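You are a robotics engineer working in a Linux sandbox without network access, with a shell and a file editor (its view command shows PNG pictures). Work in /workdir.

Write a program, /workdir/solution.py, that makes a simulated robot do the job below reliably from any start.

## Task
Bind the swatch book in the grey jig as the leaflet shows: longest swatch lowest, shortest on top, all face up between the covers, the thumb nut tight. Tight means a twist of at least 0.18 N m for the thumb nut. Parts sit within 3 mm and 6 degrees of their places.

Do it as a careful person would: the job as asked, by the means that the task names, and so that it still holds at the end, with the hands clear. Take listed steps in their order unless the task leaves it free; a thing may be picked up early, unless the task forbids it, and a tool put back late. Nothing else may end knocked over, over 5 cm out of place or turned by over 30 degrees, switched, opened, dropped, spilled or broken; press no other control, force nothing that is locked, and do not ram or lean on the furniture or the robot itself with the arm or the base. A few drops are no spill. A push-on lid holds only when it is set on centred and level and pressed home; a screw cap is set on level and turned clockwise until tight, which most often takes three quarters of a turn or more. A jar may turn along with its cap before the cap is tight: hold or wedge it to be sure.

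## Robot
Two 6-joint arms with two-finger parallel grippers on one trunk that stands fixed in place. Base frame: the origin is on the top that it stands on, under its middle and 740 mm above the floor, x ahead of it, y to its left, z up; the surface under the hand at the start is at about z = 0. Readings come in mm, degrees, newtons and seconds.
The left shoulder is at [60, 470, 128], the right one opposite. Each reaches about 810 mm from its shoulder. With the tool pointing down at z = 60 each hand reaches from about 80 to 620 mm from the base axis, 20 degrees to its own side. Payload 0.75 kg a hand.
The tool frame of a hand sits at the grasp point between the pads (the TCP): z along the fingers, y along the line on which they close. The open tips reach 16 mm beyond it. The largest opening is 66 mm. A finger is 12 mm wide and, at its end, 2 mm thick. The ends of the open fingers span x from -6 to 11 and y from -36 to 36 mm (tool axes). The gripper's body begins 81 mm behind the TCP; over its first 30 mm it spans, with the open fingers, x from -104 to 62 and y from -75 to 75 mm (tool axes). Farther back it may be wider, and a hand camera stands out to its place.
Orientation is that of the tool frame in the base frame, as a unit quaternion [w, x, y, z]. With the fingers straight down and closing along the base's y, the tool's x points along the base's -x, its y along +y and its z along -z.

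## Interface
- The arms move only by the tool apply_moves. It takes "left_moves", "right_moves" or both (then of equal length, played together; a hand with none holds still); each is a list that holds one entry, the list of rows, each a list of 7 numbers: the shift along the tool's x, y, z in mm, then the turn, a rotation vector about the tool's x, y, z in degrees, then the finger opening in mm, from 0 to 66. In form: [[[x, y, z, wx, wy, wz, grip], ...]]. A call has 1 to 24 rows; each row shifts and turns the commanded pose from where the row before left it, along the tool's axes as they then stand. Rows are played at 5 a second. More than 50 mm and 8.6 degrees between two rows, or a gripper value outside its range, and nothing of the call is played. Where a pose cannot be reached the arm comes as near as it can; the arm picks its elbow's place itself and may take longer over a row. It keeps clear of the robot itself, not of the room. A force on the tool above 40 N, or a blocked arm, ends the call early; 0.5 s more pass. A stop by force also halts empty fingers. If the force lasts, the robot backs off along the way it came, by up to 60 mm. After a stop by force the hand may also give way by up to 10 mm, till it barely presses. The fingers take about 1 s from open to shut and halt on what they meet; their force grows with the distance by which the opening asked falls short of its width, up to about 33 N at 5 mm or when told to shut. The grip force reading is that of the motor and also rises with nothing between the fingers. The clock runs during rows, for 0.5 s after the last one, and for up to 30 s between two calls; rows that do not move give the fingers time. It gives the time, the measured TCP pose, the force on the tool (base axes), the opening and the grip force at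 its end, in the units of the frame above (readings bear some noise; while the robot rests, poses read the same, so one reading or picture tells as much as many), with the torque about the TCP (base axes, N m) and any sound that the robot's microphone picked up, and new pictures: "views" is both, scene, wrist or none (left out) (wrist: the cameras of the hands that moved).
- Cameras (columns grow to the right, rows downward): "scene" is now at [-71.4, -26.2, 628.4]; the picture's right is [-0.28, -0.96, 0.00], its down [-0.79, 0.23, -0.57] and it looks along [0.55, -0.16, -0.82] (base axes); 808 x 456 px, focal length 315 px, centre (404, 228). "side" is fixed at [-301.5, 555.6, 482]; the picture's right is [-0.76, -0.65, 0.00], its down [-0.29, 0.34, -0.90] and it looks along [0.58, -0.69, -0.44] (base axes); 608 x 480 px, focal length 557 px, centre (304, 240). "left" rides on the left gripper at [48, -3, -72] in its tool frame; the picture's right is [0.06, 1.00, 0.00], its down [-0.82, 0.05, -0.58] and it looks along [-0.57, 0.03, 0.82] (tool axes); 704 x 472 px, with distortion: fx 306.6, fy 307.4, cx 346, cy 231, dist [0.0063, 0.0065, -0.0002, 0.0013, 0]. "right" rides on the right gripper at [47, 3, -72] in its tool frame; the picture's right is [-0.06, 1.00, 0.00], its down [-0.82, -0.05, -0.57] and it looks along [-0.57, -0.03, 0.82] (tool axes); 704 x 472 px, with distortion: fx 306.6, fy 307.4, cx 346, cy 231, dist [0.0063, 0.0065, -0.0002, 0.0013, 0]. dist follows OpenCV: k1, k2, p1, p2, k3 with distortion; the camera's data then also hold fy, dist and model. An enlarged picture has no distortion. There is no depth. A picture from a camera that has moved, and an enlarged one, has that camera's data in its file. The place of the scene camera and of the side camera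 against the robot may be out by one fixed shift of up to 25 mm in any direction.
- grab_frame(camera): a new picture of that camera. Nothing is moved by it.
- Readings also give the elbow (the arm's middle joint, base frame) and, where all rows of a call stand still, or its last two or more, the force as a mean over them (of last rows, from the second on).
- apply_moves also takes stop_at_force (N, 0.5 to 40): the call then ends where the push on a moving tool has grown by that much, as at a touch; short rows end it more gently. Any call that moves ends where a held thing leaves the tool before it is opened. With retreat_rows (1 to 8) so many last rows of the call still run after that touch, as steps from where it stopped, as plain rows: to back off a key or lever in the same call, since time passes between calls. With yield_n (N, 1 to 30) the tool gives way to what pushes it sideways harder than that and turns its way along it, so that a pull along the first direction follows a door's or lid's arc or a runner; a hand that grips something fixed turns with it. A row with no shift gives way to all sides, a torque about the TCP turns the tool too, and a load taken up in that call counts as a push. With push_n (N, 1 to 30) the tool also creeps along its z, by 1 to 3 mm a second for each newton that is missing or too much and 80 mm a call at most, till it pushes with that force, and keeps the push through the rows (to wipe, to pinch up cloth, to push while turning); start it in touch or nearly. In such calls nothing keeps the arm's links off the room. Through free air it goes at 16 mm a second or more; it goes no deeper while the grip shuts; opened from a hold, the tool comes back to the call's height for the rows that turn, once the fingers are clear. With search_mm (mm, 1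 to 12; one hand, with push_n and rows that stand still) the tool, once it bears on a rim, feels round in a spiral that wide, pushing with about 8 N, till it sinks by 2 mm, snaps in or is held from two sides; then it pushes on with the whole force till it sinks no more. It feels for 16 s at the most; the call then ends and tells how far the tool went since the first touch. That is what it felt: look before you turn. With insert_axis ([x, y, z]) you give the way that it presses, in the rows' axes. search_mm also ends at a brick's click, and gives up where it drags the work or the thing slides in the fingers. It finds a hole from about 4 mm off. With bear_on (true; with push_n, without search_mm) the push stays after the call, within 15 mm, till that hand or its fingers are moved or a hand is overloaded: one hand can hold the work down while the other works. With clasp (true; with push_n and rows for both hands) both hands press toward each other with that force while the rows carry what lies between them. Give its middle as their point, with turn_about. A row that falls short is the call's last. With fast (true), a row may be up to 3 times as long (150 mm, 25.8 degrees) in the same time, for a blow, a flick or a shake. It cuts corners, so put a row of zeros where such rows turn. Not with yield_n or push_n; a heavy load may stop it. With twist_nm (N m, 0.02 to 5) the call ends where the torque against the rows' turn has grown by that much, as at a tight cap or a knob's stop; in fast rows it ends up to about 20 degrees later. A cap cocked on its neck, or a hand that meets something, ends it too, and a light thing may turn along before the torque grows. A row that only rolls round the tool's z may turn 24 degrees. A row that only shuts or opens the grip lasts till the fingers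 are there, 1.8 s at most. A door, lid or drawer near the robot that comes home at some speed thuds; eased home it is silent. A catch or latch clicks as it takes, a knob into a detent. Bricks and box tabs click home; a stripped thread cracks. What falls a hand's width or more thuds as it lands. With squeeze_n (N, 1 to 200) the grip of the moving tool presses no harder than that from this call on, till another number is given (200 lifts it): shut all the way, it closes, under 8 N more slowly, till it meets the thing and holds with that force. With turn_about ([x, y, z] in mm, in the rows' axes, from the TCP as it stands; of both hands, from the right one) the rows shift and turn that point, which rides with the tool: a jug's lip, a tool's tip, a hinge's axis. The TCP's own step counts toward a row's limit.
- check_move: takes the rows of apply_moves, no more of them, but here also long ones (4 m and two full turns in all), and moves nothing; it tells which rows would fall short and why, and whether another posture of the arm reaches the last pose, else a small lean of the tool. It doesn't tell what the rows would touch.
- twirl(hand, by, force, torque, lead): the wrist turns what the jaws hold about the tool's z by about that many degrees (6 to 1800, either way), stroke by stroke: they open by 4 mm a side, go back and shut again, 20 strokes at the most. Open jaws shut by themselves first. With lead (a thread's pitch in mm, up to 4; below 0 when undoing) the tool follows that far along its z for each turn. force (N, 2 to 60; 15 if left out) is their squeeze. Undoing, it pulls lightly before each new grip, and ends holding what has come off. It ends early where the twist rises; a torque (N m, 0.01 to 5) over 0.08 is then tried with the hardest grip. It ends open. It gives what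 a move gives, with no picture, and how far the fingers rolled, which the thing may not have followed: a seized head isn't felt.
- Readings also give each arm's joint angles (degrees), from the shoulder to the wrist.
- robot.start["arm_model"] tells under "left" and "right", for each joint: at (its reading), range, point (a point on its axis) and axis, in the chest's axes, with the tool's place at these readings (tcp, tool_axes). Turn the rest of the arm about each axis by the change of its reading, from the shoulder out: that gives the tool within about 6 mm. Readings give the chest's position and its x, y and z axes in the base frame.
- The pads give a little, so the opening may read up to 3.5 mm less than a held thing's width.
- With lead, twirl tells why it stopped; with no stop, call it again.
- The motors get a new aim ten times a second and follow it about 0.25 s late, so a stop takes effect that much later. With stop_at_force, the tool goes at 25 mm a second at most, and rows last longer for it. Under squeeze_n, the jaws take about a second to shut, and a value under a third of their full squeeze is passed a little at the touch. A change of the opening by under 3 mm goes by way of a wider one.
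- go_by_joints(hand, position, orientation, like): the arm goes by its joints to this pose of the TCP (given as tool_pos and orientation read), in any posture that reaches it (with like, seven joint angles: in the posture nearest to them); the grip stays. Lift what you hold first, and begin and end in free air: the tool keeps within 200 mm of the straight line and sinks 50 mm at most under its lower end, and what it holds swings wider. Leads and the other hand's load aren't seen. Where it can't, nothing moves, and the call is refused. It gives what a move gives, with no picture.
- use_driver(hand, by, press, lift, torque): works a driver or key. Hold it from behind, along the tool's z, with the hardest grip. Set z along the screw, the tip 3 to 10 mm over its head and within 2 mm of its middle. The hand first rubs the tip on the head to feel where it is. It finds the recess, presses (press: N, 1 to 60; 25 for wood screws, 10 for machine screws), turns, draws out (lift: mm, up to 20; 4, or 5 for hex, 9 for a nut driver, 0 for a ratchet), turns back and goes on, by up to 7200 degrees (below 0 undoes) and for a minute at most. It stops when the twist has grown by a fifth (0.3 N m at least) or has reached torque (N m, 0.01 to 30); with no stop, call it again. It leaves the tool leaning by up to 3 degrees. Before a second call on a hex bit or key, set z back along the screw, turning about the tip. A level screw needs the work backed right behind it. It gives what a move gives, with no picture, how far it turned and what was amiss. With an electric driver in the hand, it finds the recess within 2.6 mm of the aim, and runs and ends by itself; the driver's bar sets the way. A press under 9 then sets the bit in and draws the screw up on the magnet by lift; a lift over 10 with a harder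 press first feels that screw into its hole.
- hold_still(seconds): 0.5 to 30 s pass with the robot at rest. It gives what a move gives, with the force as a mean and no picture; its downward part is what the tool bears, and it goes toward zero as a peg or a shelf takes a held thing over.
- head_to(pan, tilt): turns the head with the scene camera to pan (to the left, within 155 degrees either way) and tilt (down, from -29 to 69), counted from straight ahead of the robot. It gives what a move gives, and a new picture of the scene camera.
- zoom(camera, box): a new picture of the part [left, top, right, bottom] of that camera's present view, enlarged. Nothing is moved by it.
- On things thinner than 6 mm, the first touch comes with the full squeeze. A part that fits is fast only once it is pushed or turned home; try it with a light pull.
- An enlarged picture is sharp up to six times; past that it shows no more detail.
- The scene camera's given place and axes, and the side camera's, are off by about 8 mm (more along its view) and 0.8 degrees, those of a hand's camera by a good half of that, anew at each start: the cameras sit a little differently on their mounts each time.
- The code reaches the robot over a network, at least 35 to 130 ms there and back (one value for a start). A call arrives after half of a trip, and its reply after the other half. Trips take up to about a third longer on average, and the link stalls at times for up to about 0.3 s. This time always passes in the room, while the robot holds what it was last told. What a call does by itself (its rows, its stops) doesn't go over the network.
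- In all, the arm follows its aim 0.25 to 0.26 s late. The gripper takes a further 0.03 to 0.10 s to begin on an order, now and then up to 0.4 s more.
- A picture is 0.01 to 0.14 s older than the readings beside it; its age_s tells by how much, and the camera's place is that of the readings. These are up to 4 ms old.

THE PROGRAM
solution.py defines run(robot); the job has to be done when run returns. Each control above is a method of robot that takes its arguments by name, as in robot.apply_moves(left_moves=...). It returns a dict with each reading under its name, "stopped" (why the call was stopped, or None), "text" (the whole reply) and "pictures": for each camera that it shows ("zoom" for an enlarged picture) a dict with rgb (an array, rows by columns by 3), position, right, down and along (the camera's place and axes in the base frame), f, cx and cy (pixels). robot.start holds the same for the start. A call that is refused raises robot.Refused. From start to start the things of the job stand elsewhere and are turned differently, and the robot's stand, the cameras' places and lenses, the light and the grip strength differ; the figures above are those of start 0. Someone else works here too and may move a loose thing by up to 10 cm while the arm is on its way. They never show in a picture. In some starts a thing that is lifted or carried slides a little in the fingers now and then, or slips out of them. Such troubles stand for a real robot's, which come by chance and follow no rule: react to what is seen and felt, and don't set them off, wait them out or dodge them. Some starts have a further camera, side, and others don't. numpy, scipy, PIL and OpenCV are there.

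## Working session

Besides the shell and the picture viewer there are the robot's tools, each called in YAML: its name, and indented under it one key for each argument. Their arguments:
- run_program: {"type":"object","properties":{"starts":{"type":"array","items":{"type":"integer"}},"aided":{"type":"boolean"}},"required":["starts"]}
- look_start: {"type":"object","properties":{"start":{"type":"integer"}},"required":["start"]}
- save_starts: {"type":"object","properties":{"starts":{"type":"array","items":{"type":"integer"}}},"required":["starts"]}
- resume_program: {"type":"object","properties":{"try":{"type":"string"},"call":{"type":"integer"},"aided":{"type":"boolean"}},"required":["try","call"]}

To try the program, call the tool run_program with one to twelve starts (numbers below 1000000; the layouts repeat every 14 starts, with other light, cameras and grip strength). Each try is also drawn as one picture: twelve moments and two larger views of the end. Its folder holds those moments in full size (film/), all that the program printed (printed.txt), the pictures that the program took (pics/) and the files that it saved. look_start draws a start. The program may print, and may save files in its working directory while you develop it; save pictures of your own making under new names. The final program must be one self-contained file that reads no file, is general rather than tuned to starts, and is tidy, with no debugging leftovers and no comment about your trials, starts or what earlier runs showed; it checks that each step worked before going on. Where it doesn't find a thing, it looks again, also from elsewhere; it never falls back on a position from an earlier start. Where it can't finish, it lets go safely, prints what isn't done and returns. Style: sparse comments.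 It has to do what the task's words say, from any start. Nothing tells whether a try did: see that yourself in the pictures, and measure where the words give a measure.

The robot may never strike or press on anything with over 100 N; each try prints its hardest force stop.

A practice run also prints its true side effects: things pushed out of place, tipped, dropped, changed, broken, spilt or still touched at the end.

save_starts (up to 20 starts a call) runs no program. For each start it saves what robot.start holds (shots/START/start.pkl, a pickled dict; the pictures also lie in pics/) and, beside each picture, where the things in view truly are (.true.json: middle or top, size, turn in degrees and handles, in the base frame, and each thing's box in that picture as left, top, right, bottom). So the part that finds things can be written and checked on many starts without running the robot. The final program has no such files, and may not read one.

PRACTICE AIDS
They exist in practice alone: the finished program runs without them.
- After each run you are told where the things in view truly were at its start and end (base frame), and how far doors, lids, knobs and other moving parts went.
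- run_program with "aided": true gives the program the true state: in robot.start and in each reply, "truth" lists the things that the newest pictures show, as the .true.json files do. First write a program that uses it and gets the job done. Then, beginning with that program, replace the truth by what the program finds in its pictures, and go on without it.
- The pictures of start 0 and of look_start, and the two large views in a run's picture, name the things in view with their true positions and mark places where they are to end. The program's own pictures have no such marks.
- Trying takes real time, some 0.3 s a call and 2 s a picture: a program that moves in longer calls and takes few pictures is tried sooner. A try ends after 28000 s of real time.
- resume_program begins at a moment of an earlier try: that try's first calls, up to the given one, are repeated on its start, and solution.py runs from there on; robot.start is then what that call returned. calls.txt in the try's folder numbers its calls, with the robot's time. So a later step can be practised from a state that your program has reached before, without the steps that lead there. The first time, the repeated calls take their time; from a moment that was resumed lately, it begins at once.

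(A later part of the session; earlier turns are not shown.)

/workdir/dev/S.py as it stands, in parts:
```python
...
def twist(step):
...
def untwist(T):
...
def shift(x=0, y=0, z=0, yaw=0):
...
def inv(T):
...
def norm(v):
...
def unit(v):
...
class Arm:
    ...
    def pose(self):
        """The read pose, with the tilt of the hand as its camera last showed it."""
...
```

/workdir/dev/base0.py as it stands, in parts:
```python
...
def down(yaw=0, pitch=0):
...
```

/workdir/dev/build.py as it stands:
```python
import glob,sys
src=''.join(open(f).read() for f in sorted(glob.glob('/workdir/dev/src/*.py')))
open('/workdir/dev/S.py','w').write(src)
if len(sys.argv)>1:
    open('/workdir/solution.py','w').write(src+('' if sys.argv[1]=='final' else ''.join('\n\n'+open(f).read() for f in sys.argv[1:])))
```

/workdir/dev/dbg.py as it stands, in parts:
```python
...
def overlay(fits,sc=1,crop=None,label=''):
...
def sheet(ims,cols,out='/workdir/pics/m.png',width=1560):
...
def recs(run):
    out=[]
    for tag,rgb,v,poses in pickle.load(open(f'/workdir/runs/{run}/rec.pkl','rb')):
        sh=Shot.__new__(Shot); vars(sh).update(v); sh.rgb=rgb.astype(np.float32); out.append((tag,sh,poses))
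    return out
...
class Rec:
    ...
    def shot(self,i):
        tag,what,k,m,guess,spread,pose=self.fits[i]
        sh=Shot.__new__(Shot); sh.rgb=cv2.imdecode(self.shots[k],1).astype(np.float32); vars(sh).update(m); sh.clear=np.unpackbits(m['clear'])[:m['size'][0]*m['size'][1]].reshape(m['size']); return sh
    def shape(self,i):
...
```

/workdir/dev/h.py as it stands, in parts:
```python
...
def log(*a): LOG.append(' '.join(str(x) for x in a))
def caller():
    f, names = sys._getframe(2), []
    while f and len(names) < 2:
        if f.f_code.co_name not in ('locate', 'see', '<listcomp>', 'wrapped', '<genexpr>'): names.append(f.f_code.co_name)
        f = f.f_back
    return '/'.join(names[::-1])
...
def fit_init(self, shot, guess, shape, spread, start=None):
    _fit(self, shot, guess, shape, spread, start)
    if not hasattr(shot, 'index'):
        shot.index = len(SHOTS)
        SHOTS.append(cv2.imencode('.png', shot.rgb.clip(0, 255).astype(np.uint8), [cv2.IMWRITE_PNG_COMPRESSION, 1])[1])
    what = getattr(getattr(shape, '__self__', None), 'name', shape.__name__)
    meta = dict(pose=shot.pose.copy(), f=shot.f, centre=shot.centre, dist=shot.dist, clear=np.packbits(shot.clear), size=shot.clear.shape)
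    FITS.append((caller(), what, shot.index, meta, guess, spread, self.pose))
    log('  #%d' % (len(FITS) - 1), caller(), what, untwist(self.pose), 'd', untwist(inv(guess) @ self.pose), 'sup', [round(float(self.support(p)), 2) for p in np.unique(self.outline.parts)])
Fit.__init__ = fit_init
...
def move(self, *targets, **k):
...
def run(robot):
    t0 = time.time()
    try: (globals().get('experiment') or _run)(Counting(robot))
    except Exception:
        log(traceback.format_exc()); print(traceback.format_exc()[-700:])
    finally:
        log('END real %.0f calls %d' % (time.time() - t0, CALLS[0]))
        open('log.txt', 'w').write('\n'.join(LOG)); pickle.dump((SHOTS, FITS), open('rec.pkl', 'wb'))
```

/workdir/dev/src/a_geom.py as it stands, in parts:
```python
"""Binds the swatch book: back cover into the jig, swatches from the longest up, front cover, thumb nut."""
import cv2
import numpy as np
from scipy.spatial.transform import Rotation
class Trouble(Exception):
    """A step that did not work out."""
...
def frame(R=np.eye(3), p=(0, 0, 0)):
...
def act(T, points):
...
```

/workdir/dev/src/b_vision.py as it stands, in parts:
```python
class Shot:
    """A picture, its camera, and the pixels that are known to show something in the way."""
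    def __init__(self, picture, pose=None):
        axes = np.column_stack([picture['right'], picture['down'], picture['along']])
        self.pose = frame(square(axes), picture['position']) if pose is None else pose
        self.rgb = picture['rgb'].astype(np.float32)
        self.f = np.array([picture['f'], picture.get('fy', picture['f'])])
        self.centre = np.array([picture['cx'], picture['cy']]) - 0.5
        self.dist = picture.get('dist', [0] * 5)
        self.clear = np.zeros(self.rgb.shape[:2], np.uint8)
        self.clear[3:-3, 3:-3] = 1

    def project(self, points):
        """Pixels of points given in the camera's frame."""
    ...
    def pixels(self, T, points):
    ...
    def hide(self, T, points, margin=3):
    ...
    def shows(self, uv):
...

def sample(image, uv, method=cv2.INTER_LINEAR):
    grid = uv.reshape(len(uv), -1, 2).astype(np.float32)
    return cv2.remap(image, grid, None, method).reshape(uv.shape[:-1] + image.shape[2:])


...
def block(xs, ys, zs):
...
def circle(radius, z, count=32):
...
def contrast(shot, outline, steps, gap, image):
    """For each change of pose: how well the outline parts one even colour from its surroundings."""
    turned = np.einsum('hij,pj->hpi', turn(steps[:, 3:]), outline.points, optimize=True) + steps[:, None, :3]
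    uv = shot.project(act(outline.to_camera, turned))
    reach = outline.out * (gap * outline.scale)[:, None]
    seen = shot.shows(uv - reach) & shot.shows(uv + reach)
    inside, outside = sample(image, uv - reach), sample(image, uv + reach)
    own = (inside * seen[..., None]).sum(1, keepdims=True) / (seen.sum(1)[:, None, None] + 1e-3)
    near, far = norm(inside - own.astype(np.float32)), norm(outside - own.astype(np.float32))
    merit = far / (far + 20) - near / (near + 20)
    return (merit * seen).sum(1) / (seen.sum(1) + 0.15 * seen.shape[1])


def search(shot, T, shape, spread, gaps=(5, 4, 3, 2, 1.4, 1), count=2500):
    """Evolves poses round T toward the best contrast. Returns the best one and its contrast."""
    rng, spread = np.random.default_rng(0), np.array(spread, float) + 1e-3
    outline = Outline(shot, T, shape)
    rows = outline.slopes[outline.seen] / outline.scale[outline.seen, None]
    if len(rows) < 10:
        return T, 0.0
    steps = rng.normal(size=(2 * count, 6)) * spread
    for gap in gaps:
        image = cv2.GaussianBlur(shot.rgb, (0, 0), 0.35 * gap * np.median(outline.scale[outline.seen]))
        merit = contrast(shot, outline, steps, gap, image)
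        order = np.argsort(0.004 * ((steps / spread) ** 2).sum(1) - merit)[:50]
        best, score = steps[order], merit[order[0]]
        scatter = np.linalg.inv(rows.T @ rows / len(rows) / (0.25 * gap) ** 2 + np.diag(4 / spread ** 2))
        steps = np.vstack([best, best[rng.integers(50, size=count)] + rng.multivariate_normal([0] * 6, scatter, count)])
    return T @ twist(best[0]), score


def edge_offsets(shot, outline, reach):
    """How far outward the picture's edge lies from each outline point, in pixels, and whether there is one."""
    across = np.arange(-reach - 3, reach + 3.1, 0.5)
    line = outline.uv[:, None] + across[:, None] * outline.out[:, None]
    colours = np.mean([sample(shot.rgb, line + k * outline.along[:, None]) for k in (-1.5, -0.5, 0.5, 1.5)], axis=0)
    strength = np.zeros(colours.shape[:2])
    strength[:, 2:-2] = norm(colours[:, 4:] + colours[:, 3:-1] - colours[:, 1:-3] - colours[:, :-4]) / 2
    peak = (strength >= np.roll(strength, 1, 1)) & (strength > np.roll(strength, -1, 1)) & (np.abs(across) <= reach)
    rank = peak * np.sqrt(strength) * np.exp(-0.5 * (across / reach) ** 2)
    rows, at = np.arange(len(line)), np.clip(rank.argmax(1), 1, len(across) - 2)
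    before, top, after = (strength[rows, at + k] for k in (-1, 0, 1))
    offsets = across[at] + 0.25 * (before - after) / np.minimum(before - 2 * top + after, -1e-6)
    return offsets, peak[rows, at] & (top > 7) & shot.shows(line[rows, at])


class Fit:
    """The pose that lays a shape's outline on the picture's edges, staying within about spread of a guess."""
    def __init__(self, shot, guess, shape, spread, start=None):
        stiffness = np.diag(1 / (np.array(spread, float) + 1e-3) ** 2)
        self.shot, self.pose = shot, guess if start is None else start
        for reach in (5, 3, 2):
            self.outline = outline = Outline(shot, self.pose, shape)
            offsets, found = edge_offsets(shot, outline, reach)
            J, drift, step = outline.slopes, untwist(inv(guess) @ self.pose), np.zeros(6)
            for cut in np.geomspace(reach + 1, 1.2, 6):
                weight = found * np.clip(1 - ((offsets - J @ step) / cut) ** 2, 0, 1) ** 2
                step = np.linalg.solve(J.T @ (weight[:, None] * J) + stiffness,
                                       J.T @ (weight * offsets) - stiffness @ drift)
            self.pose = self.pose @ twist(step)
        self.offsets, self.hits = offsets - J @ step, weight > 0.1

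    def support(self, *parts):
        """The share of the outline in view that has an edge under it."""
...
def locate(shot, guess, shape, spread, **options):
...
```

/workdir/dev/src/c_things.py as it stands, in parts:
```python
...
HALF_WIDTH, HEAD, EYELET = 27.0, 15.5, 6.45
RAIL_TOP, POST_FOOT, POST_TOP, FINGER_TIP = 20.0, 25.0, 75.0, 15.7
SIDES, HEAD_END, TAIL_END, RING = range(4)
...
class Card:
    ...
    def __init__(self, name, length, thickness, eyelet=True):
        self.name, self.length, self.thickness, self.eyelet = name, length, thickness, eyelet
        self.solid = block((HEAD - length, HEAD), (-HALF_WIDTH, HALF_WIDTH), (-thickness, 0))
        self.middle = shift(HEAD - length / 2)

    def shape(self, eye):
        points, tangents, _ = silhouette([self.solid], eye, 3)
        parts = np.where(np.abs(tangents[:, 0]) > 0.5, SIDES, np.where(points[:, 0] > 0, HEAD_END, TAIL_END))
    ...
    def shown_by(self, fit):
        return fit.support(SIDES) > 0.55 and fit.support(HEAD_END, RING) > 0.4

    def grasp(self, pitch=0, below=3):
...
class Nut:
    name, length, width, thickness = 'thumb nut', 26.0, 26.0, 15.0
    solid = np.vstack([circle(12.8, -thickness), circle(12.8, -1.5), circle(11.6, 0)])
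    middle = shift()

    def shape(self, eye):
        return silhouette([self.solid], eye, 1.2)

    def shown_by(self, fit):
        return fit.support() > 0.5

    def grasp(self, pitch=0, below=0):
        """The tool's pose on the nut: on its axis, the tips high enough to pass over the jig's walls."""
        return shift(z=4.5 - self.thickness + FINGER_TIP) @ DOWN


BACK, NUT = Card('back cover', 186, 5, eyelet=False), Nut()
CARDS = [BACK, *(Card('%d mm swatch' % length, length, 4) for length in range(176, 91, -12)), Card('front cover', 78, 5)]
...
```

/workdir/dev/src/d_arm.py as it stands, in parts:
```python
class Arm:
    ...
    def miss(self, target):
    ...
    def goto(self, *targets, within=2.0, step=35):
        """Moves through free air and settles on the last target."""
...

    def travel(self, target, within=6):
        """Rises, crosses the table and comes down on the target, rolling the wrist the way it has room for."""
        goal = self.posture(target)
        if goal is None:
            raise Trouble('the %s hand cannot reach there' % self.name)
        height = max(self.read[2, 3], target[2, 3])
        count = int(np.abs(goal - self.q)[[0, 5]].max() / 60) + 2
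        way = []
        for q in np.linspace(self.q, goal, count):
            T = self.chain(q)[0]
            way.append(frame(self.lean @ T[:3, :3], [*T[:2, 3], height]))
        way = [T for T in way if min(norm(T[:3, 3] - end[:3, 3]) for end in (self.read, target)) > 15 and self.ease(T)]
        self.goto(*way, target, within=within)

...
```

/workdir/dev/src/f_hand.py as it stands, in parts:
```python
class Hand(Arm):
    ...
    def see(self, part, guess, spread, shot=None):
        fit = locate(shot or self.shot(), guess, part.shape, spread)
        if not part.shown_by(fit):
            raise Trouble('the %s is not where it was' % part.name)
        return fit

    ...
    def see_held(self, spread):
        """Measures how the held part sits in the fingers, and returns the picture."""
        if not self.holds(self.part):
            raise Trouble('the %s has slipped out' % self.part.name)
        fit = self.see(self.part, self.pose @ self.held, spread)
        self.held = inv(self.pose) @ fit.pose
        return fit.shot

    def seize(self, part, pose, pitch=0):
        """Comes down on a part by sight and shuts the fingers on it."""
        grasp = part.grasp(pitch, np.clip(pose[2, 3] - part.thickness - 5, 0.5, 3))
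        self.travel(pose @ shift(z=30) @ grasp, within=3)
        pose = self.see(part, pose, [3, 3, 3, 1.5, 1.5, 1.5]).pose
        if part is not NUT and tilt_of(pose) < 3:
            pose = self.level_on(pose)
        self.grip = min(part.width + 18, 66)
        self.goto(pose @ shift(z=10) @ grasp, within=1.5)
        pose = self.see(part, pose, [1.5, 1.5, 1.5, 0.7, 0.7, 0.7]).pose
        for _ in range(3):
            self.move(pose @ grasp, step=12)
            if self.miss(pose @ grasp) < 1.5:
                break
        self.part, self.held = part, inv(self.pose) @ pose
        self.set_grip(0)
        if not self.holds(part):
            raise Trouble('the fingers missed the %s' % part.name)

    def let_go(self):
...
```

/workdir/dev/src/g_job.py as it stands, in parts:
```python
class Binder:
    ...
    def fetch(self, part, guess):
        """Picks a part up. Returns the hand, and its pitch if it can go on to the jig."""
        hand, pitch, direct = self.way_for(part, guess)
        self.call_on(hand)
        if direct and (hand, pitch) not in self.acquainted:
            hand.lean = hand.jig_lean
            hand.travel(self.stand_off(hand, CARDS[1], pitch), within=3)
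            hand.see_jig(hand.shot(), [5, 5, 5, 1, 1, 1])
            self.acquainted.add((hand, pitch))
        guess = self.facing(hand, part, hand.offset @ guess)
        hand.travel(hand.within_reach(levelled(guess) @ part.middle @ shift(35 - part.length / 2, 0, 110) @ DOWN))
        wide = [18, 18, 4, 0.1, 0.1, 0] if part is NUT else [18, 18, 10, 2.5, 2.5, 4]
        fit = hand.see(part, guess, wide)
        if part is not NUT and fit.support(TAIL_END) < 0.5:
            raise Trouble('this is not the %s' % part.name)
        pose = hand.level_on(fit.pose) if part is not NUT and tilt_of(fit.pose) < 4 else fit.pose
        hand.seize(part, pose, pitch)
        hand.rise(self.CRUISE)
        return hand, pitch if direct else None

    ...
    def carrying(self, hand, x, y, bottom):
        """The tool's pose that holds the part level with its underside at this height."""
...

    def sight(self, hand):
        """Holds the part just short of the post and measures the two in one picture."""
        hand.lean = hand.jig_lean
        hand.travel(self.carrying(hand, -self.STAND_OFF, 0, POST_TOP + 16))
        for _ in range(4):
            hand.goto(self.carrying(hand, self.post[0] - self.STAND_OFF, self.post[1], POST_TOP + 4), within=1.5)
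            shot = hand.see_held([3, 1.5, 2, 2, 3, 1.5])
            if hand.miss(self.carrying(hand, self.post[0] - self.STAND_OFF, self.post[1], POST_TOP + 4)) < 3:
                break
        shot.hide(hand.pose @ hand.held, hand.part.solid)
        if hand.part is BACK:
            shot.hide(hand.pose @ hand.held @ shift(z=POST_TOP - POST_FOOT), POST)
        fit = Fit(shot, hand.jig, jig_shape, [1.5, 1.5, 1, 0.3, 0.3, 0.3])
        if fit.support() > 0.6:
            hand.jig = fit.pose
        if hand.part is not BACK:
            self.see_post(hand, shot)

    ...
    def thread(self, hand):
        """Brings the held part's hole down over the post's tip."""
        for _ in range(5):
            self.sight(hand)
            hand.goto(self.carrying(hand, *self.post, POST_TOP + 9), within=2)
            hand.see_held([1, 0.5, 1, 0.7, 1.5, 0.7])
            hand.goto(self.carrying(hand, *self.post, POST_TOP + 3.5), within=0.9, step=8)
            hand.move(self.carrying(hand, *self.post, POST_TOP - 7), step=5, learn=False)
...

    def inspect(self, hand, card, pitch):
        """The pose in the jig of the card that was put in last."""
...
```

View /workdir/pics/m.png

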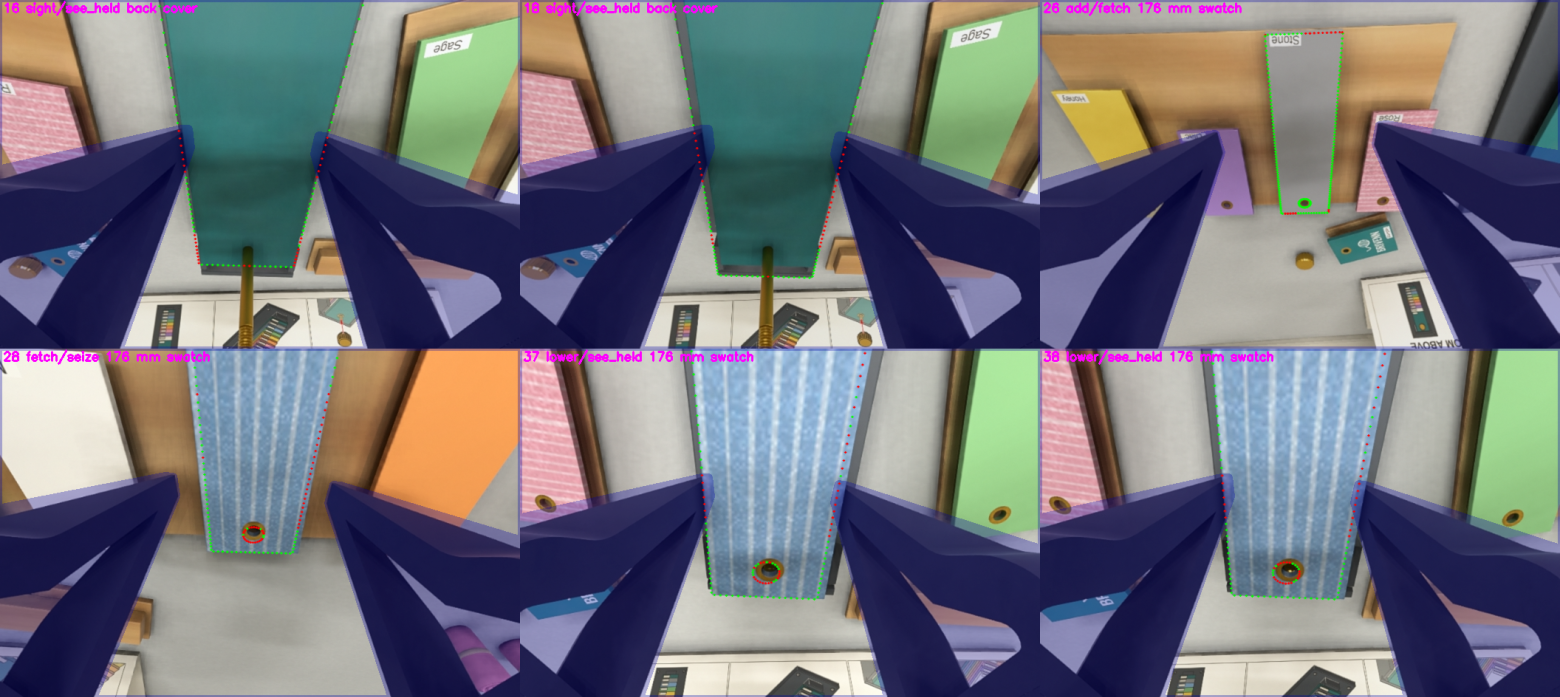

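```bash
cd /workdir; python3 - <<'E'
p='dev/src/b_vision.py'; s=open(p).read()
s=s.replace('''        self.clear[3:-3, 3:-3] = 1
''','''        self.clear[3:-3, 3:-3] = 1
        self.foreign = None
''')
s=s.replace('''

def sample(image''','''
    def learn_colours(self, T, points):
        """Rates each pixel from 0 to 1 by how unlike it is to every colour that is common at these points."""
        uv = self.pixels(T, points)
        uv = uv[self.shows(uv)]
        if len(uv) > 50:
            smooth = cv2.GaussianBlur(self.rgb, (0, 0), 0.8)
            cv2.setRNGSeed(0)
            _, labels, centres = cv2.kmeans(sample(smooth, uv), 10, None, (cv2.TERM_CRITERIA_MAX_ITER, 12, 0), 1,
                                            cv2.KMEANS_PP_CENTERS)
            common = centres[np.bincount(labels[:, 0], minlength=10) > 0.025 * len(uv)]
            apart = np.min([((smooth - c) ** 2).sum(2) - 0.75 * ((smooth - c) @ unit(c)) ** 2 for c in common], axis=0)
            self.foreign = (apart / (apart + 15 ** 2)).astype(np.float32)


def sample(image''')
s=s.replace('''    own = (inside * seen[..., None]).sum(1, keepdims=True) / (seen.sum(1)[:, None, None] + 1e-3)
    near, far = norm(inside - own.astype(np.float32)), norm(outside - own.astype(np.float32))
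    merit = far / (far + 20) - near / (near + 20)
''','''    if shot.foreign is None:
        own = (inside * seen[..., None]).sum(1, keepdims=True) / (seen.sum(1)[:, None, None] + 1e-3)
        near, far = norm(inside - own.astype(np.float32)), norm(outside - own.astype(np.float32))
        inside, outside = near / (near + 20), far / (far + 20)
    merit = outside - inside
''')
s=s.replace('''        image = cv2.GaussianBlur(shot.rgb, (0, 0), 0.35 * gap * np.median(outline.scale[outline.seen]))''','''        image = cv2.GaussianBlur(shot.rgb if shot.foreign is None else shot.foreign, (0, 0),
                                 0.35 * gap * np.median(outline.scale[outline.seen]))''')
s=s.replace('''    rows, at = np.arange(len(line)), np.clip(rank''','''    if shot.foreign is not None:
        foreign = sample(shot.foreign, line)
        rank[:, 5:-5] *= 0.1 + np.maximum(foreign[:, 10:] - foreign[:, :-10], 0)
    rows, at = np.arange(len(line)), np.clip(rank''')
open(p,'w').write(s)
p='dev/src/c_things.py'; s=open(p).read()
s=s.replace('''        self.middle = shift(HEAD - length / 2)
''','''        self.middle = shift(HEAD - length / 2)
        face = block(np.arange(HEAD - length + 14, HEAD - 6, 1.3), np.arange(-21, 21.1, 1.1), [0])
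        self.face = face[(np.abs(face[:, 1]) > 11) | (face[:, 0] < -12)]
''')
open(p,'w').write(s)
E
python3 dev/build.py; sed -i 's/vars(sh).update(m); /vars(sh).update(m); sh.foreign=None; /; s/vars(sh).update(v); /vars(sh).update(v); sh.foreign=None; /' dev/dbg.py
cat > dev/t14.py <<'E'
from dbg import *
r=Rec('012'); ims=[]
def go(sh,card,guess,spread,label,show=True):
    t0=time.time(); sh.learn_colours(guess,card.face); f=locate(sh,guess,card.shape,spread)
    print(label,untwist(f.pose),'sup',[round(float(f.support(p)),2) for p in np.unique(f.outline.parts)],round(time.time()-t0,1))
    if show:
        s2=Shot.__new__(Shot); vars(s2).update(vars(sh)); s2.rgb=np.repeat(sh.foreign[...,None],3,2)*200; f.shot=s2; ims.append(overlay(f,label=str(label))); f.shot=sh
    return f
for i in (16,17,18,19,21,23): go(r.shot(i),BACK,r.fits[i][4],[3,1.5,3,2,3,1.5],i,i in(18,21))
for i in (28,29,30,31,32,35,36,37,38): go(r.shot(i),CARDS[2],r.fits[i][6],[4,3,5,2,3,1.5],i,i in(28,37))
go(r.shot(26),CARDS[1],r.fits[26][6],[4,3,5,2,3,1.5],26)
go(r.shot(27),CARDS[2],r.fits[27][6],[6,3,10,2,3,1.5],27)
sheet(ims,3)
E
cd dev; python3 t14.py
```

```text
16 [336.59   1.09  82.2   -0.26   0.12   0.53] sup [0.79, 0.89, 0.0] 1.2
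17 [336.38   2.15  80.88   0.24  -0.55   0.87] sup [0.87, 0.89, 0.0] 0.8
18 [339.98   2.79  79.1    0.14  -0.82   0.72] sup [0.91, 0.89, 0.0] 0.8
19 [333.99   3.    76.35  -0.11   0.74   0.17] sup [0.85, 0.89, 0.0] 0.8
21 [375.95   1.44  24.2   -0.06  -0.52   0.19] sup [0.96, 0.89, 0.0] 0.8
23 [375.82   1.63  24.28  -0.11  -0.45   0.14] sup [0.95, 0.89, 0.0] 0.8
28 [319.33 312.45  20.34  -0.49  -0.91  16.02] sup [1.0, 1.0, 0.0, 1.0] 0.8
29 [319.58 312.28  20.64  -0.32  -0.88  16.08] sup [1.0, 1.0, 0.0, 1.0] 0.9
30 [326.32   1.46  92.88   0.    -7.56   0.74] sup [0.98, 1.0, 0.0, 1.0] 0.9
31 [329.03   2.65  86.87  -0.51  -3.29  -0.32] sup [0.96, 1.0, 0.0, 1.0] 0.9
32 [331.97   3.75  86.59  -0.58   1.19   0.28] sup [1.0, 1.0, 0.0, 1.0] 0.8
35 [370.34   2.49  92.32  -0.56   1.97  -0.83] sup [1.0, 1.0, 0.0, 1.0] 0.9
36 [370.91   1.36  78.69  -0.46   2.07  -0.37] sup [0.98, 1.0, 0.0, 1.0] 0.8
37 [371.44   0.75  78.42  -1.67  -1.25  -0.35] sup [1.0, 1.0, 0.0, 1.0] 0.9
38 [369.15   0.63  78.44  -0.66  -1.86   0.27] sup [1.0, 1.0, 0.0, 1.0] 0.9
26 [ 360.63 -245.36   21.29    0.64   -0.35   -7.81] sup [0.98, 0.67, 0.9, 1.0] 1.1
27 [326.52 315.02  12.23  -0.99   3.53  15.31] sup [0.75, 1.0, 0.6, 0.54] 0.9
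```

View /workdir/pics/m.png

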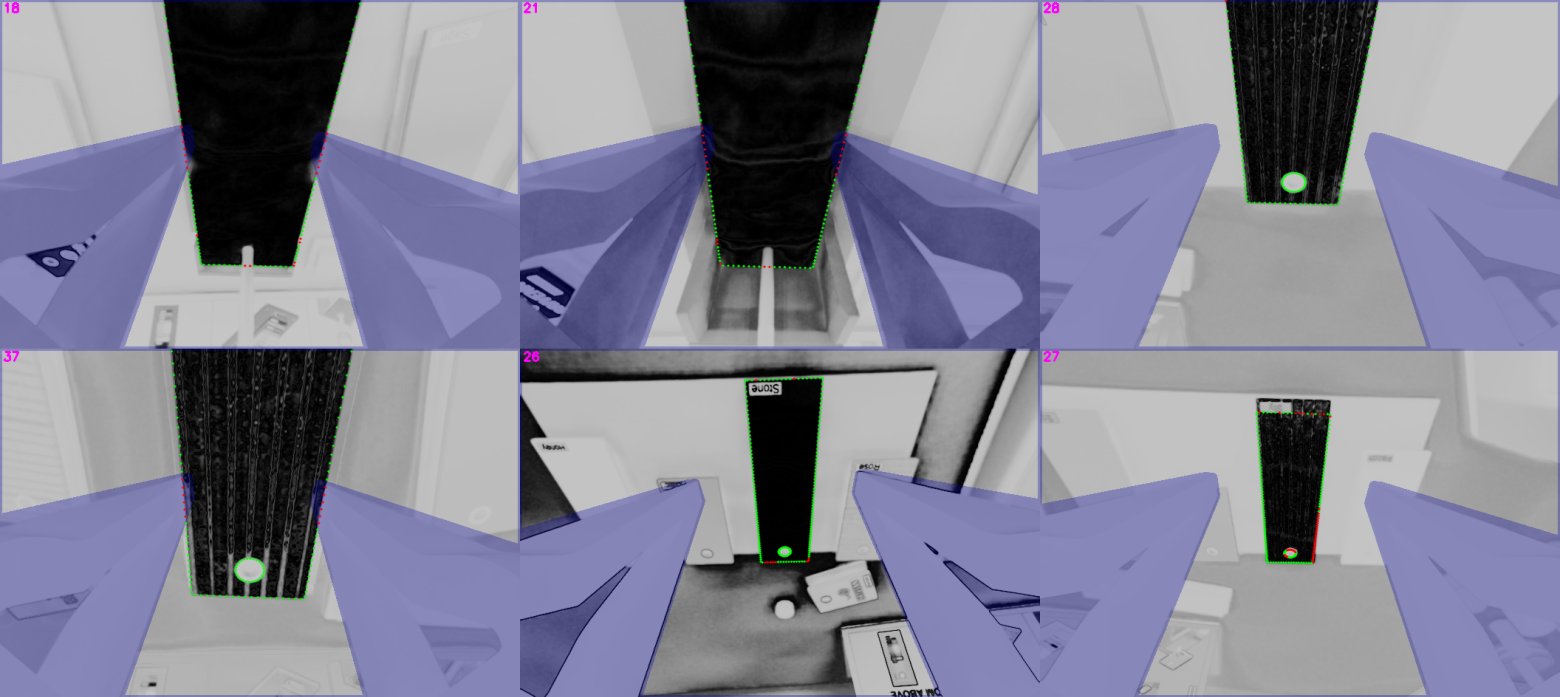

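```bash
cd /workdir; python3 - <<'E'
p='dev/src/b_vision.py'; s=open(p).read()
s=s.replace('''        for reach in (5, 3, 2):''','''        for reach in (5, 3, 2) if shot.foreign is None else (9, 5, 3, 2):''')
open(p,'w').write(s)
E
python3 dev/build.py
cat > dev/t14.py <<'E'
from dbg import *
r=Rec('012'); ims=[]
def go(sh,card,guess,spread,label,wide=False):
    t0=time.time()
    st=search(sh,guess,card.shape,spread,gaps=(5,4,3,2))[0] if wide else guess
    sh.learn_colours(st,card.face)
    if wide: st=search(sh,st,card.shape,np.minimum(spread,[6,4,8,3,3,2]),gaps=(3,2,1.4,1),count=1200)[0]
    else: st=search(sh,st,card.shape,spread,gaps=(3,2,1.4,1),count=1200)[0]
    f=Fit(sh,guess,card.shape,spread,st)
    print(label,card.length,untwist(f.pose),untwist(inv(sh.pose@twist([0,0,0,35,0,0]))@f.pose)[:3],'sup',[round(float(f.support(p)),2) for p in np.unique(f.outline.parts)],round(time.time()-t0,1))
    return f
for i in (16,17,18,19,21): go(r.shot(i),BACK,r.fits[i][4],[3,1.5,3,2,3,1.5],i)
for i in (30,31,32,35,36,37,38): go(r.shot(i),CARDS[2],r.fits[i][6],[4,3,5,2,3,1.5],i)
for i in (26,27):
    for c in CARDS[1:4]: go(r.shot(i),c,r.fits[i][4],[18,18,10,2.5,2.5,4],i,True)
E
cd dev; python3 t14.py
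```

```text
16 186 [333.38   1.62  83.93  -0.03  -0.96   0.9 ] [ -3.48 104.39  75.95] sup [0.88, 0.89, 0.0] 0.6
17 186 [336.38   2.15  80.88   0.24  -0.55   0.87] [ -3.64 104.97  76.24] sup [0.86, 0.89, 0.0] 0.5
18 186 [339.98   2.79  79.11   0.14  -0.82   0.72] [ -3.89 106.01  76.84] sup [0.91, 0.89, 0.0] 0.5
19 186 [334.     3.    76.35  -0.11   0.74   0.17] [ -4.24 107.77  77.63] sup [0.85, 0.89, 0.0] 0.5
21 186 [375.95   1.44  24.2   -0.05  -0.52   0.19] [ -4.22 106.62  76.72] sup [0.96, 0.89, 0.0] 0.6
30 164 [326.32   1.46  92.88   0.    -7.56   0.73] [-2.65 77.81 71.86] sup [0.98, 1.0, 0.0, 1.0] 0.6
31 164 [329.03   2.65  86.87  -0.51  -3.29  -0.32] [-2.62 77.88 71.92] sup [0.96, 1.0, 0.0, 1.0] 0.5
32 164 [331.97   3.75  86.6   -0.58   1.19   0.28] [-2.58 77.76 71.81] sup [1.0, 1.0, 0.0, 1.0] 0.4
35 164 [370.33   2.49  92.32  -0.57   1.97  -0.83] [-2.64 77.78 71.87] sup [1.0, 1.0, 0.0, 1.0] 0.6
36 164 [370.91   1.36  78.69  -0.46   2.06  -0.37] [-2.62 77.77 71.85] sup [0.98, 1.0, 0.0, 1.0] 0.4
37 164 [371.44   0.75  78.42  -1.67  -1.25  -0.35] [-2.58 77.44 70.39] sup [1.0, 1.0, 0.0, 1.0] 0.4
38 164 [369.15   0.63  78.44  -0.66  -1.86   0.26] [-2.58 77.41 70.3 ] sup [1.0, 1.0, 0.0, 1.0] 0.4
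26 176 [ 360.63 -245.35   21.31    0.41   -0.33   -7.82] [ 10.03 171.64 183.13] sup [0.97, 0.67, 0.9, 1.0] 1.2
26 164 [ 357.96 -245.07   23.69   -0.29   -1.48   -7.88] [  9.91 168.96 180.75] sup [0.97, 0.67, 0.5, 1.0] 1.2
26 152 [ 360.55 -245.33   21.39    0.37   -0.3    -7.8 ] [ 10.04 171.56 183.05] sup [0.97, 0.67, 0.05, 1.0] 1.2
27 176 [329.52 315.09   9.48  -1.31   3.74  15.08] [ -7.04 183.65 192.47] sup [0.76, 1.0, 1.0, 0.46] 1.2
27 164 [317.8  313.36  19.7    0.15  -0.22  15.69] [ -5.23 171.98 182.21] sup [1.0, 1.0, 1.0, 1.0] 1.1
27 152 [315.41 312.63  21.84   0.16  -1.51  15.65] [ -5.21 169.48 180.06] sup [0.98, 1.0, 0.75, 1.0] 1.0
```

```bash
cd /workdir; python3 - <<'E'
p='dev/src/a_geom.py'; s=open(p).read()
s=s.replace('import cv2\n','import copy\n\nimport cv2\n'); open(p,'w').write(s)
p='dev/src/b_vision.py'; s=open(p).read()
a=s.index('    def learn_colours'); b=s.index('def sample(')
s=s[:a]+'''    def keyed(self, T, points):
        """A copy that rates each pixel from 0 to 1 by how foreign it is to the colours common at these points."""
        shot, uv = copy.copy(self), self.pixels(T, points)
        uv = uv[self.shows(uv)]
        if len(uv) > 50:
            smooth = cv2.GaussianBlur(self.rgb, (0, 0), 0.8)
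            cv2.setRNGSeed(0)
            _, labels, centres = cv2.kmeans(sample(smooth, uv), 10, None, (cv2.TERM_CRITERIA_MAX_ITER, 12, 0), 1,
                                            cv2.KMEANS_PP_CENTERS)
            common = centres[np.bincount(labels[:, 0], minlength=10) > 0.025 * len(uv)]
            apart = np.min([((smooth - c) ** 2).sum(2) - 0.75 * ((smooth - c) @ unit(c)) ** 2 for c in common], axis=0)
            shot.foreign = (apart / (apart + 15 ** 2)).astype(np.float32)
        return shot


'''+s[b:]
s+='''

def locate_part(shot, guess, part, spread):
    """Like locate, and with the part's own colours telling its edges from stripes and from edges behind it."""
    start = search(shot, guess, part.shape, spread, gaps=(5, 4, 3, 2))[0] if max(spread[:3]) > 6 else guess
    shot = shot.keyed(start, part.face)
    start = search(shot, start, part.shape, np.minimum(spread, [6, 4, 8, 4, 5, 3]), gaps=(3, 2, 1.4, 1), count=1200)[0]
    return Fit(shot, guess, part.shape, spread, start)
'''
open(p,'w').write(s)

p='dev/src/c_things.py'; s=open(p).read()
s=s.replace('''        return fit.support(SIDES) > 0.55 and fit.support(HEAD_END, RING) > 0.4
''','''        return fit.support(SIDES) > 0.55 and fit.support(HEAD_END, RING) > 0.5

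    def is_whole_in(self, fit):
        """Whether the card's colour runs right to the tail, on one side of the label at least."""
        corners = [block(HEAD - self.length + np.arange(2, 9), side * np.arange(6, 23), [0]) for side in (1, -1)]
        return min(np.median(sample(fit.shot.foreign, fit.shot.pixels(fit.pose, c))) for c in corners) < 0.55
''')
s=s.replace('''    middle = shift()
''','''    face = np.vstack([circle(radius, z) for radius in (3, 6, 8, 10) for z in (-1, -5, -9, -13)])
    middle = shift()
''')
open(p,'w').write(s)

p='dev/src/d_arm.py'; s=open(p).read()
s=s.replace('''    def travel(self''','''    def sink(self, target):
        """One short step down. False if something holds the hand up."""
        sag = self.sag.copy()
        if self.move(target, step=8) and self.read[2, 3] < target[2, 3] + 3:
            return True
        self.sag = sag
        return False

    def travel(self''')
open(p,'w').write(s)

p='dev/src/f_hand.py'; s=open(p).read()
s=s.replace("fit = locate(shot or self.shot(), guess, part.shape, spread)","fit = locate_part(shot or self.shot(), guess, part, spread)")
s=s.replace('''        fit = self.see(self.part, self.pose @ self.held, spread)
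        self.held = inv(self.pose) @ fit.pose
        return fit.shot
''','''        shot = self.shot()
        self.held = inv(self.pose) @ self.see(self.part, self.pose @ self.held, spread, shot).pose
        return shot
''')
s=s.replace('''        for _ in range(3):
            self.move(pose @ grasp, step=12)
            if self.miss(pose @ grasp) < 1.5:
                break
''','''        for above in (5, 0, 0):
            self.sink(pose @ shift(z=above) @ grasp)
            if self.miss(pose @ grasp) < 1.5:
                break
''')
open(p,'w').write(s)

p='dev/src/g_job.py'; s=open(p).read()
s=s.replace("if part is not NUT and fit.support(TAIL_END) < 0.5:","if part is not NUT and not part.is_whole_in(fit):")
a=s.index('    def sight('); b=s.index('    def inspect(')
s=s[:a]+'''    def line_up(self, hand, x, y, bottom):
        """Holds the part level at this place, measuring it anew after each correction. Returns the last picture."""
        hand.lean = hand.jig_lean
        if hand.miss(self.carrying(hand, x, y, bottom)) > 60:
            hand.travel(self.carrying(hand, x, y, max(bottom, POST_TOP + 16)))
        for _ in range(4):
            hand.goto(self.carrying(hand, x, y, bottom), within=2)
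            shot = hand.see_held([3, 1, 2, 2, 3, 1])
            if hand.miss(self.carrying(hand, x, y, bottom)) < 3:
                break
        return shot

    def sight(self, hand):
        """Holds the part just short of the post and measures the two in one picture."""
        shot = self.line_up(hand, self.post[0] - self.STAND_OFF, self.post[1], POST_TOP + 4)
        shot.hide(hand.pose @ hand.held, hand.part.solid)
        fit = Fit(shot, hand.jig, jig_shape, [1.5, 1.5, 1, 0.3, 0.3, 0.3])
        if fit.support() > 0.6:
            hand.jig = fit.pose
        self.see_post(hand, shot)

    def see_post(self, hand, shot):
        fit = locate(shot, hand.jig @ shift(*self.post, POST_TOP), tip_shape, [1.5, 1.5, 0, 0, 0, 0],
                     gaps=(1.5, 1, 0.7, 0.5), count=300)
        if fit.support() > 0.6:
            self.post = (inv(hand.jig) @ fit.pose)[:2, 3]

    def carried(self, hand):
        """Where the middle of the underside of the held part's hole is, in the jig's frame."""
        return act(inv(hand.jig) @ hand.pose @ hand.held, [0, 0, -hand.part.thickness])

    def hover(self, hand, place, bottom):
        """Comes down to a height in short steps, which keeps the joints' friction the same, until it is on the mark."""
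        for _ in range(4):
            for above in (8, 4, 0):
                hand.sink(self.carrying(hand, *place, bottom + above))
            if norm(self.carried(hand)[:2] - place) < 0.8:
                return
            hand.move(self.carrying(hand, *place, bottom + 12), learn=False)
        hand.goto(self.carrying(hand, *place, bottom), within=0.9, step=8)

    def thread(self, hand):
        """Brings the held part's hole down over the post's tip."""
        for _ in range(5):
            self.sight(hand)
            hand.move(self.carrying(hand, *self.post, POST_TOP + 16))
            hand.see_held([1, 0.5, 1, 0.7, 1.5, 0.7])
            self.hover(hand, self.post, POST_TOP + 3)
            all(hand.sink(self.carrying(hand, *self.post, POST_TOP - depth)) for depth in (2, 7))
            hand.see_held([1, 0.5, 2.5, 1, 4, 1])
            if self.carried(hand)[2] < POST_TOP - 2.5:
                return
            hand.goto(self.carrying(hand, *self.post, POST_TOP + 10), within=3)
        raise Trouble('the %s does not go onto the post' % hand.part.name)

    def lower(self, hand):
        """Takes the held card down between the walls, easing it back from the end wall, and lets go."""
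        floor = self.height + (0.5 if hand.part is BACK else 4.5)
        for _ in range(14):
            goal = max(self.carried(hand)[2] - 9, floor)
            if not hand.sink(self.carrying(hand, -0.7, 0, goal)) or goal == floor:
                hand.see_held([1, 0.5, 2.5, 1, 4, 1])
                if self.carried(hand)[2] < floor + 1.5:
                    break
                if self.carried(hand)[2] > goal + 4:
                    hand.move(self.carrying(hand, -2, 0, self.carried(hand)[2] + 3), step=8, learn=False)
        hand.let_go()

'''+s[b:]
s=s.replace('''            self.sight(hand)
            hand.goto(self.carrying(hand, -1, 0, POST_TOP - 4), within=1)
''','''            self.line_up(hand, -10, 0, POST_TOP + 30)
            self.hover(hand, [-0.7, 0], POST_TOP - 5)
''')
open(p,'w').write(s)
p='dev/h.py'; s=open(p).read()
s=s.replace("('locate', 'see', '<listcomp>'","('locate', 'locate_part', 'sink', 'see', '<listcomp>'")
s=s.replace("    log('  #%d'","    if 'find_' not in caller(): log('  #%d'")
s=s.replace("print(traceback.format_exc()[-700:])","print(traceback.format_exc()[-200:])")
open(p,'w').write(s)
E
python3 dev/build.py dev/h.py; python3 -c "import solution"
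```

```text
(no output)
```

run_program:
  starts: [3]
  aided: true

```text
start 3: the program ran to its end; ended at 718 s after 500 calls; force stops 0; side effects: swatch nut is still touched; swatch nut does not stay where it was left; picture: runs/013_start3/film.png
truly, at the start (base frame, mm): back cover middle [453.0, 165.0, 43.0], turned 0.0 degrees; grey swatch middle [289.0, -230.0, 18.0], turned -96.0 degrees; blue swatch middle [255.0, 295.0, 18.0], turned -75.0 degrees; green swatch middle [305.0, 132.0, 18.0], turned -75.0 degrees; yellow swatch middle [288.0, -401.0, 18.0], turned -96.0 degrees; orange swatch middle [251.0, 382.0, 18.0], turned -75.0 degrees; pink swatch middle [328.0, -149.0, 18.0], turned -96.0 degrees; purple swatch middle [316.0, -318.0, 18.0], turned -96.0 degrees; white swatch middle [312.0, 222.0, 18.0], turned -75.0 degrees; front cover middle [444.0, -172.0, 19.0], turned -163.0 degrees; thumb nut middle [484.0, -252.0, 8.0], turned 87.0 degrees; card rest middle [285.0, -272.0, 8.0], turned -96.0 degrees; card rest middle [453.0, 165.0, 8.0], turned 0.0 degrees; card rest middle [444.0, -172.0, 8.0], turned -163.0 degrees; card rest middle [266.0, 254.0, 8.0], turned -75.0 degrees; leaflet middle [629.0, 49.0, 133.0], turned -84.0 degrees
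truly, at the end (base frame, mm): back cover middle [298.0, 0.0, 47.0], turned -90.0 degrees; grey swatch middle [302.0, -1.0, 27.0], turned -90.0 degrees; blue swatch middle [308.0, 0.0, 31.0], turned -90.0 degrees; green swatch middle [315.0, 0.0, 35.0], turned -90.0 degrees; yellow swatch middle [321.0, 0.0, 39.0], turned -89.0 degrees; orange swatch middle [327.0, 0.0, 43.0], turned -89.0 degrees; pink swatch middle [332.0, -1.0, 48.0], turned -88.0 degrees; purple swatch middle [338.0, -1.0, 52.0], turned -88.0 degrees; white swatch middle [344.0, 0.0, 56.0], turned -91.0 degrees; front cover middle [351.0, 0.0, 61.0], turned -91.0 degrees; thumb nut middle [374.0, -1.0, 82.0], turned 152.0 degrees; card rest middle [453.0, 165.0, 8.0], turned 0.0 degrees; card rest middle [443.0, -173.0, 8.0], turned -163.0 degrees; leaflet middle [629.0, 49.0, 133.0], turned -84.0 degrees; card rest middle [266.0, 254.0, 8.0], turned -75.0 degrees; card rest middle [285.0, -272.0, 8.0], turned -96.0 degrees
```

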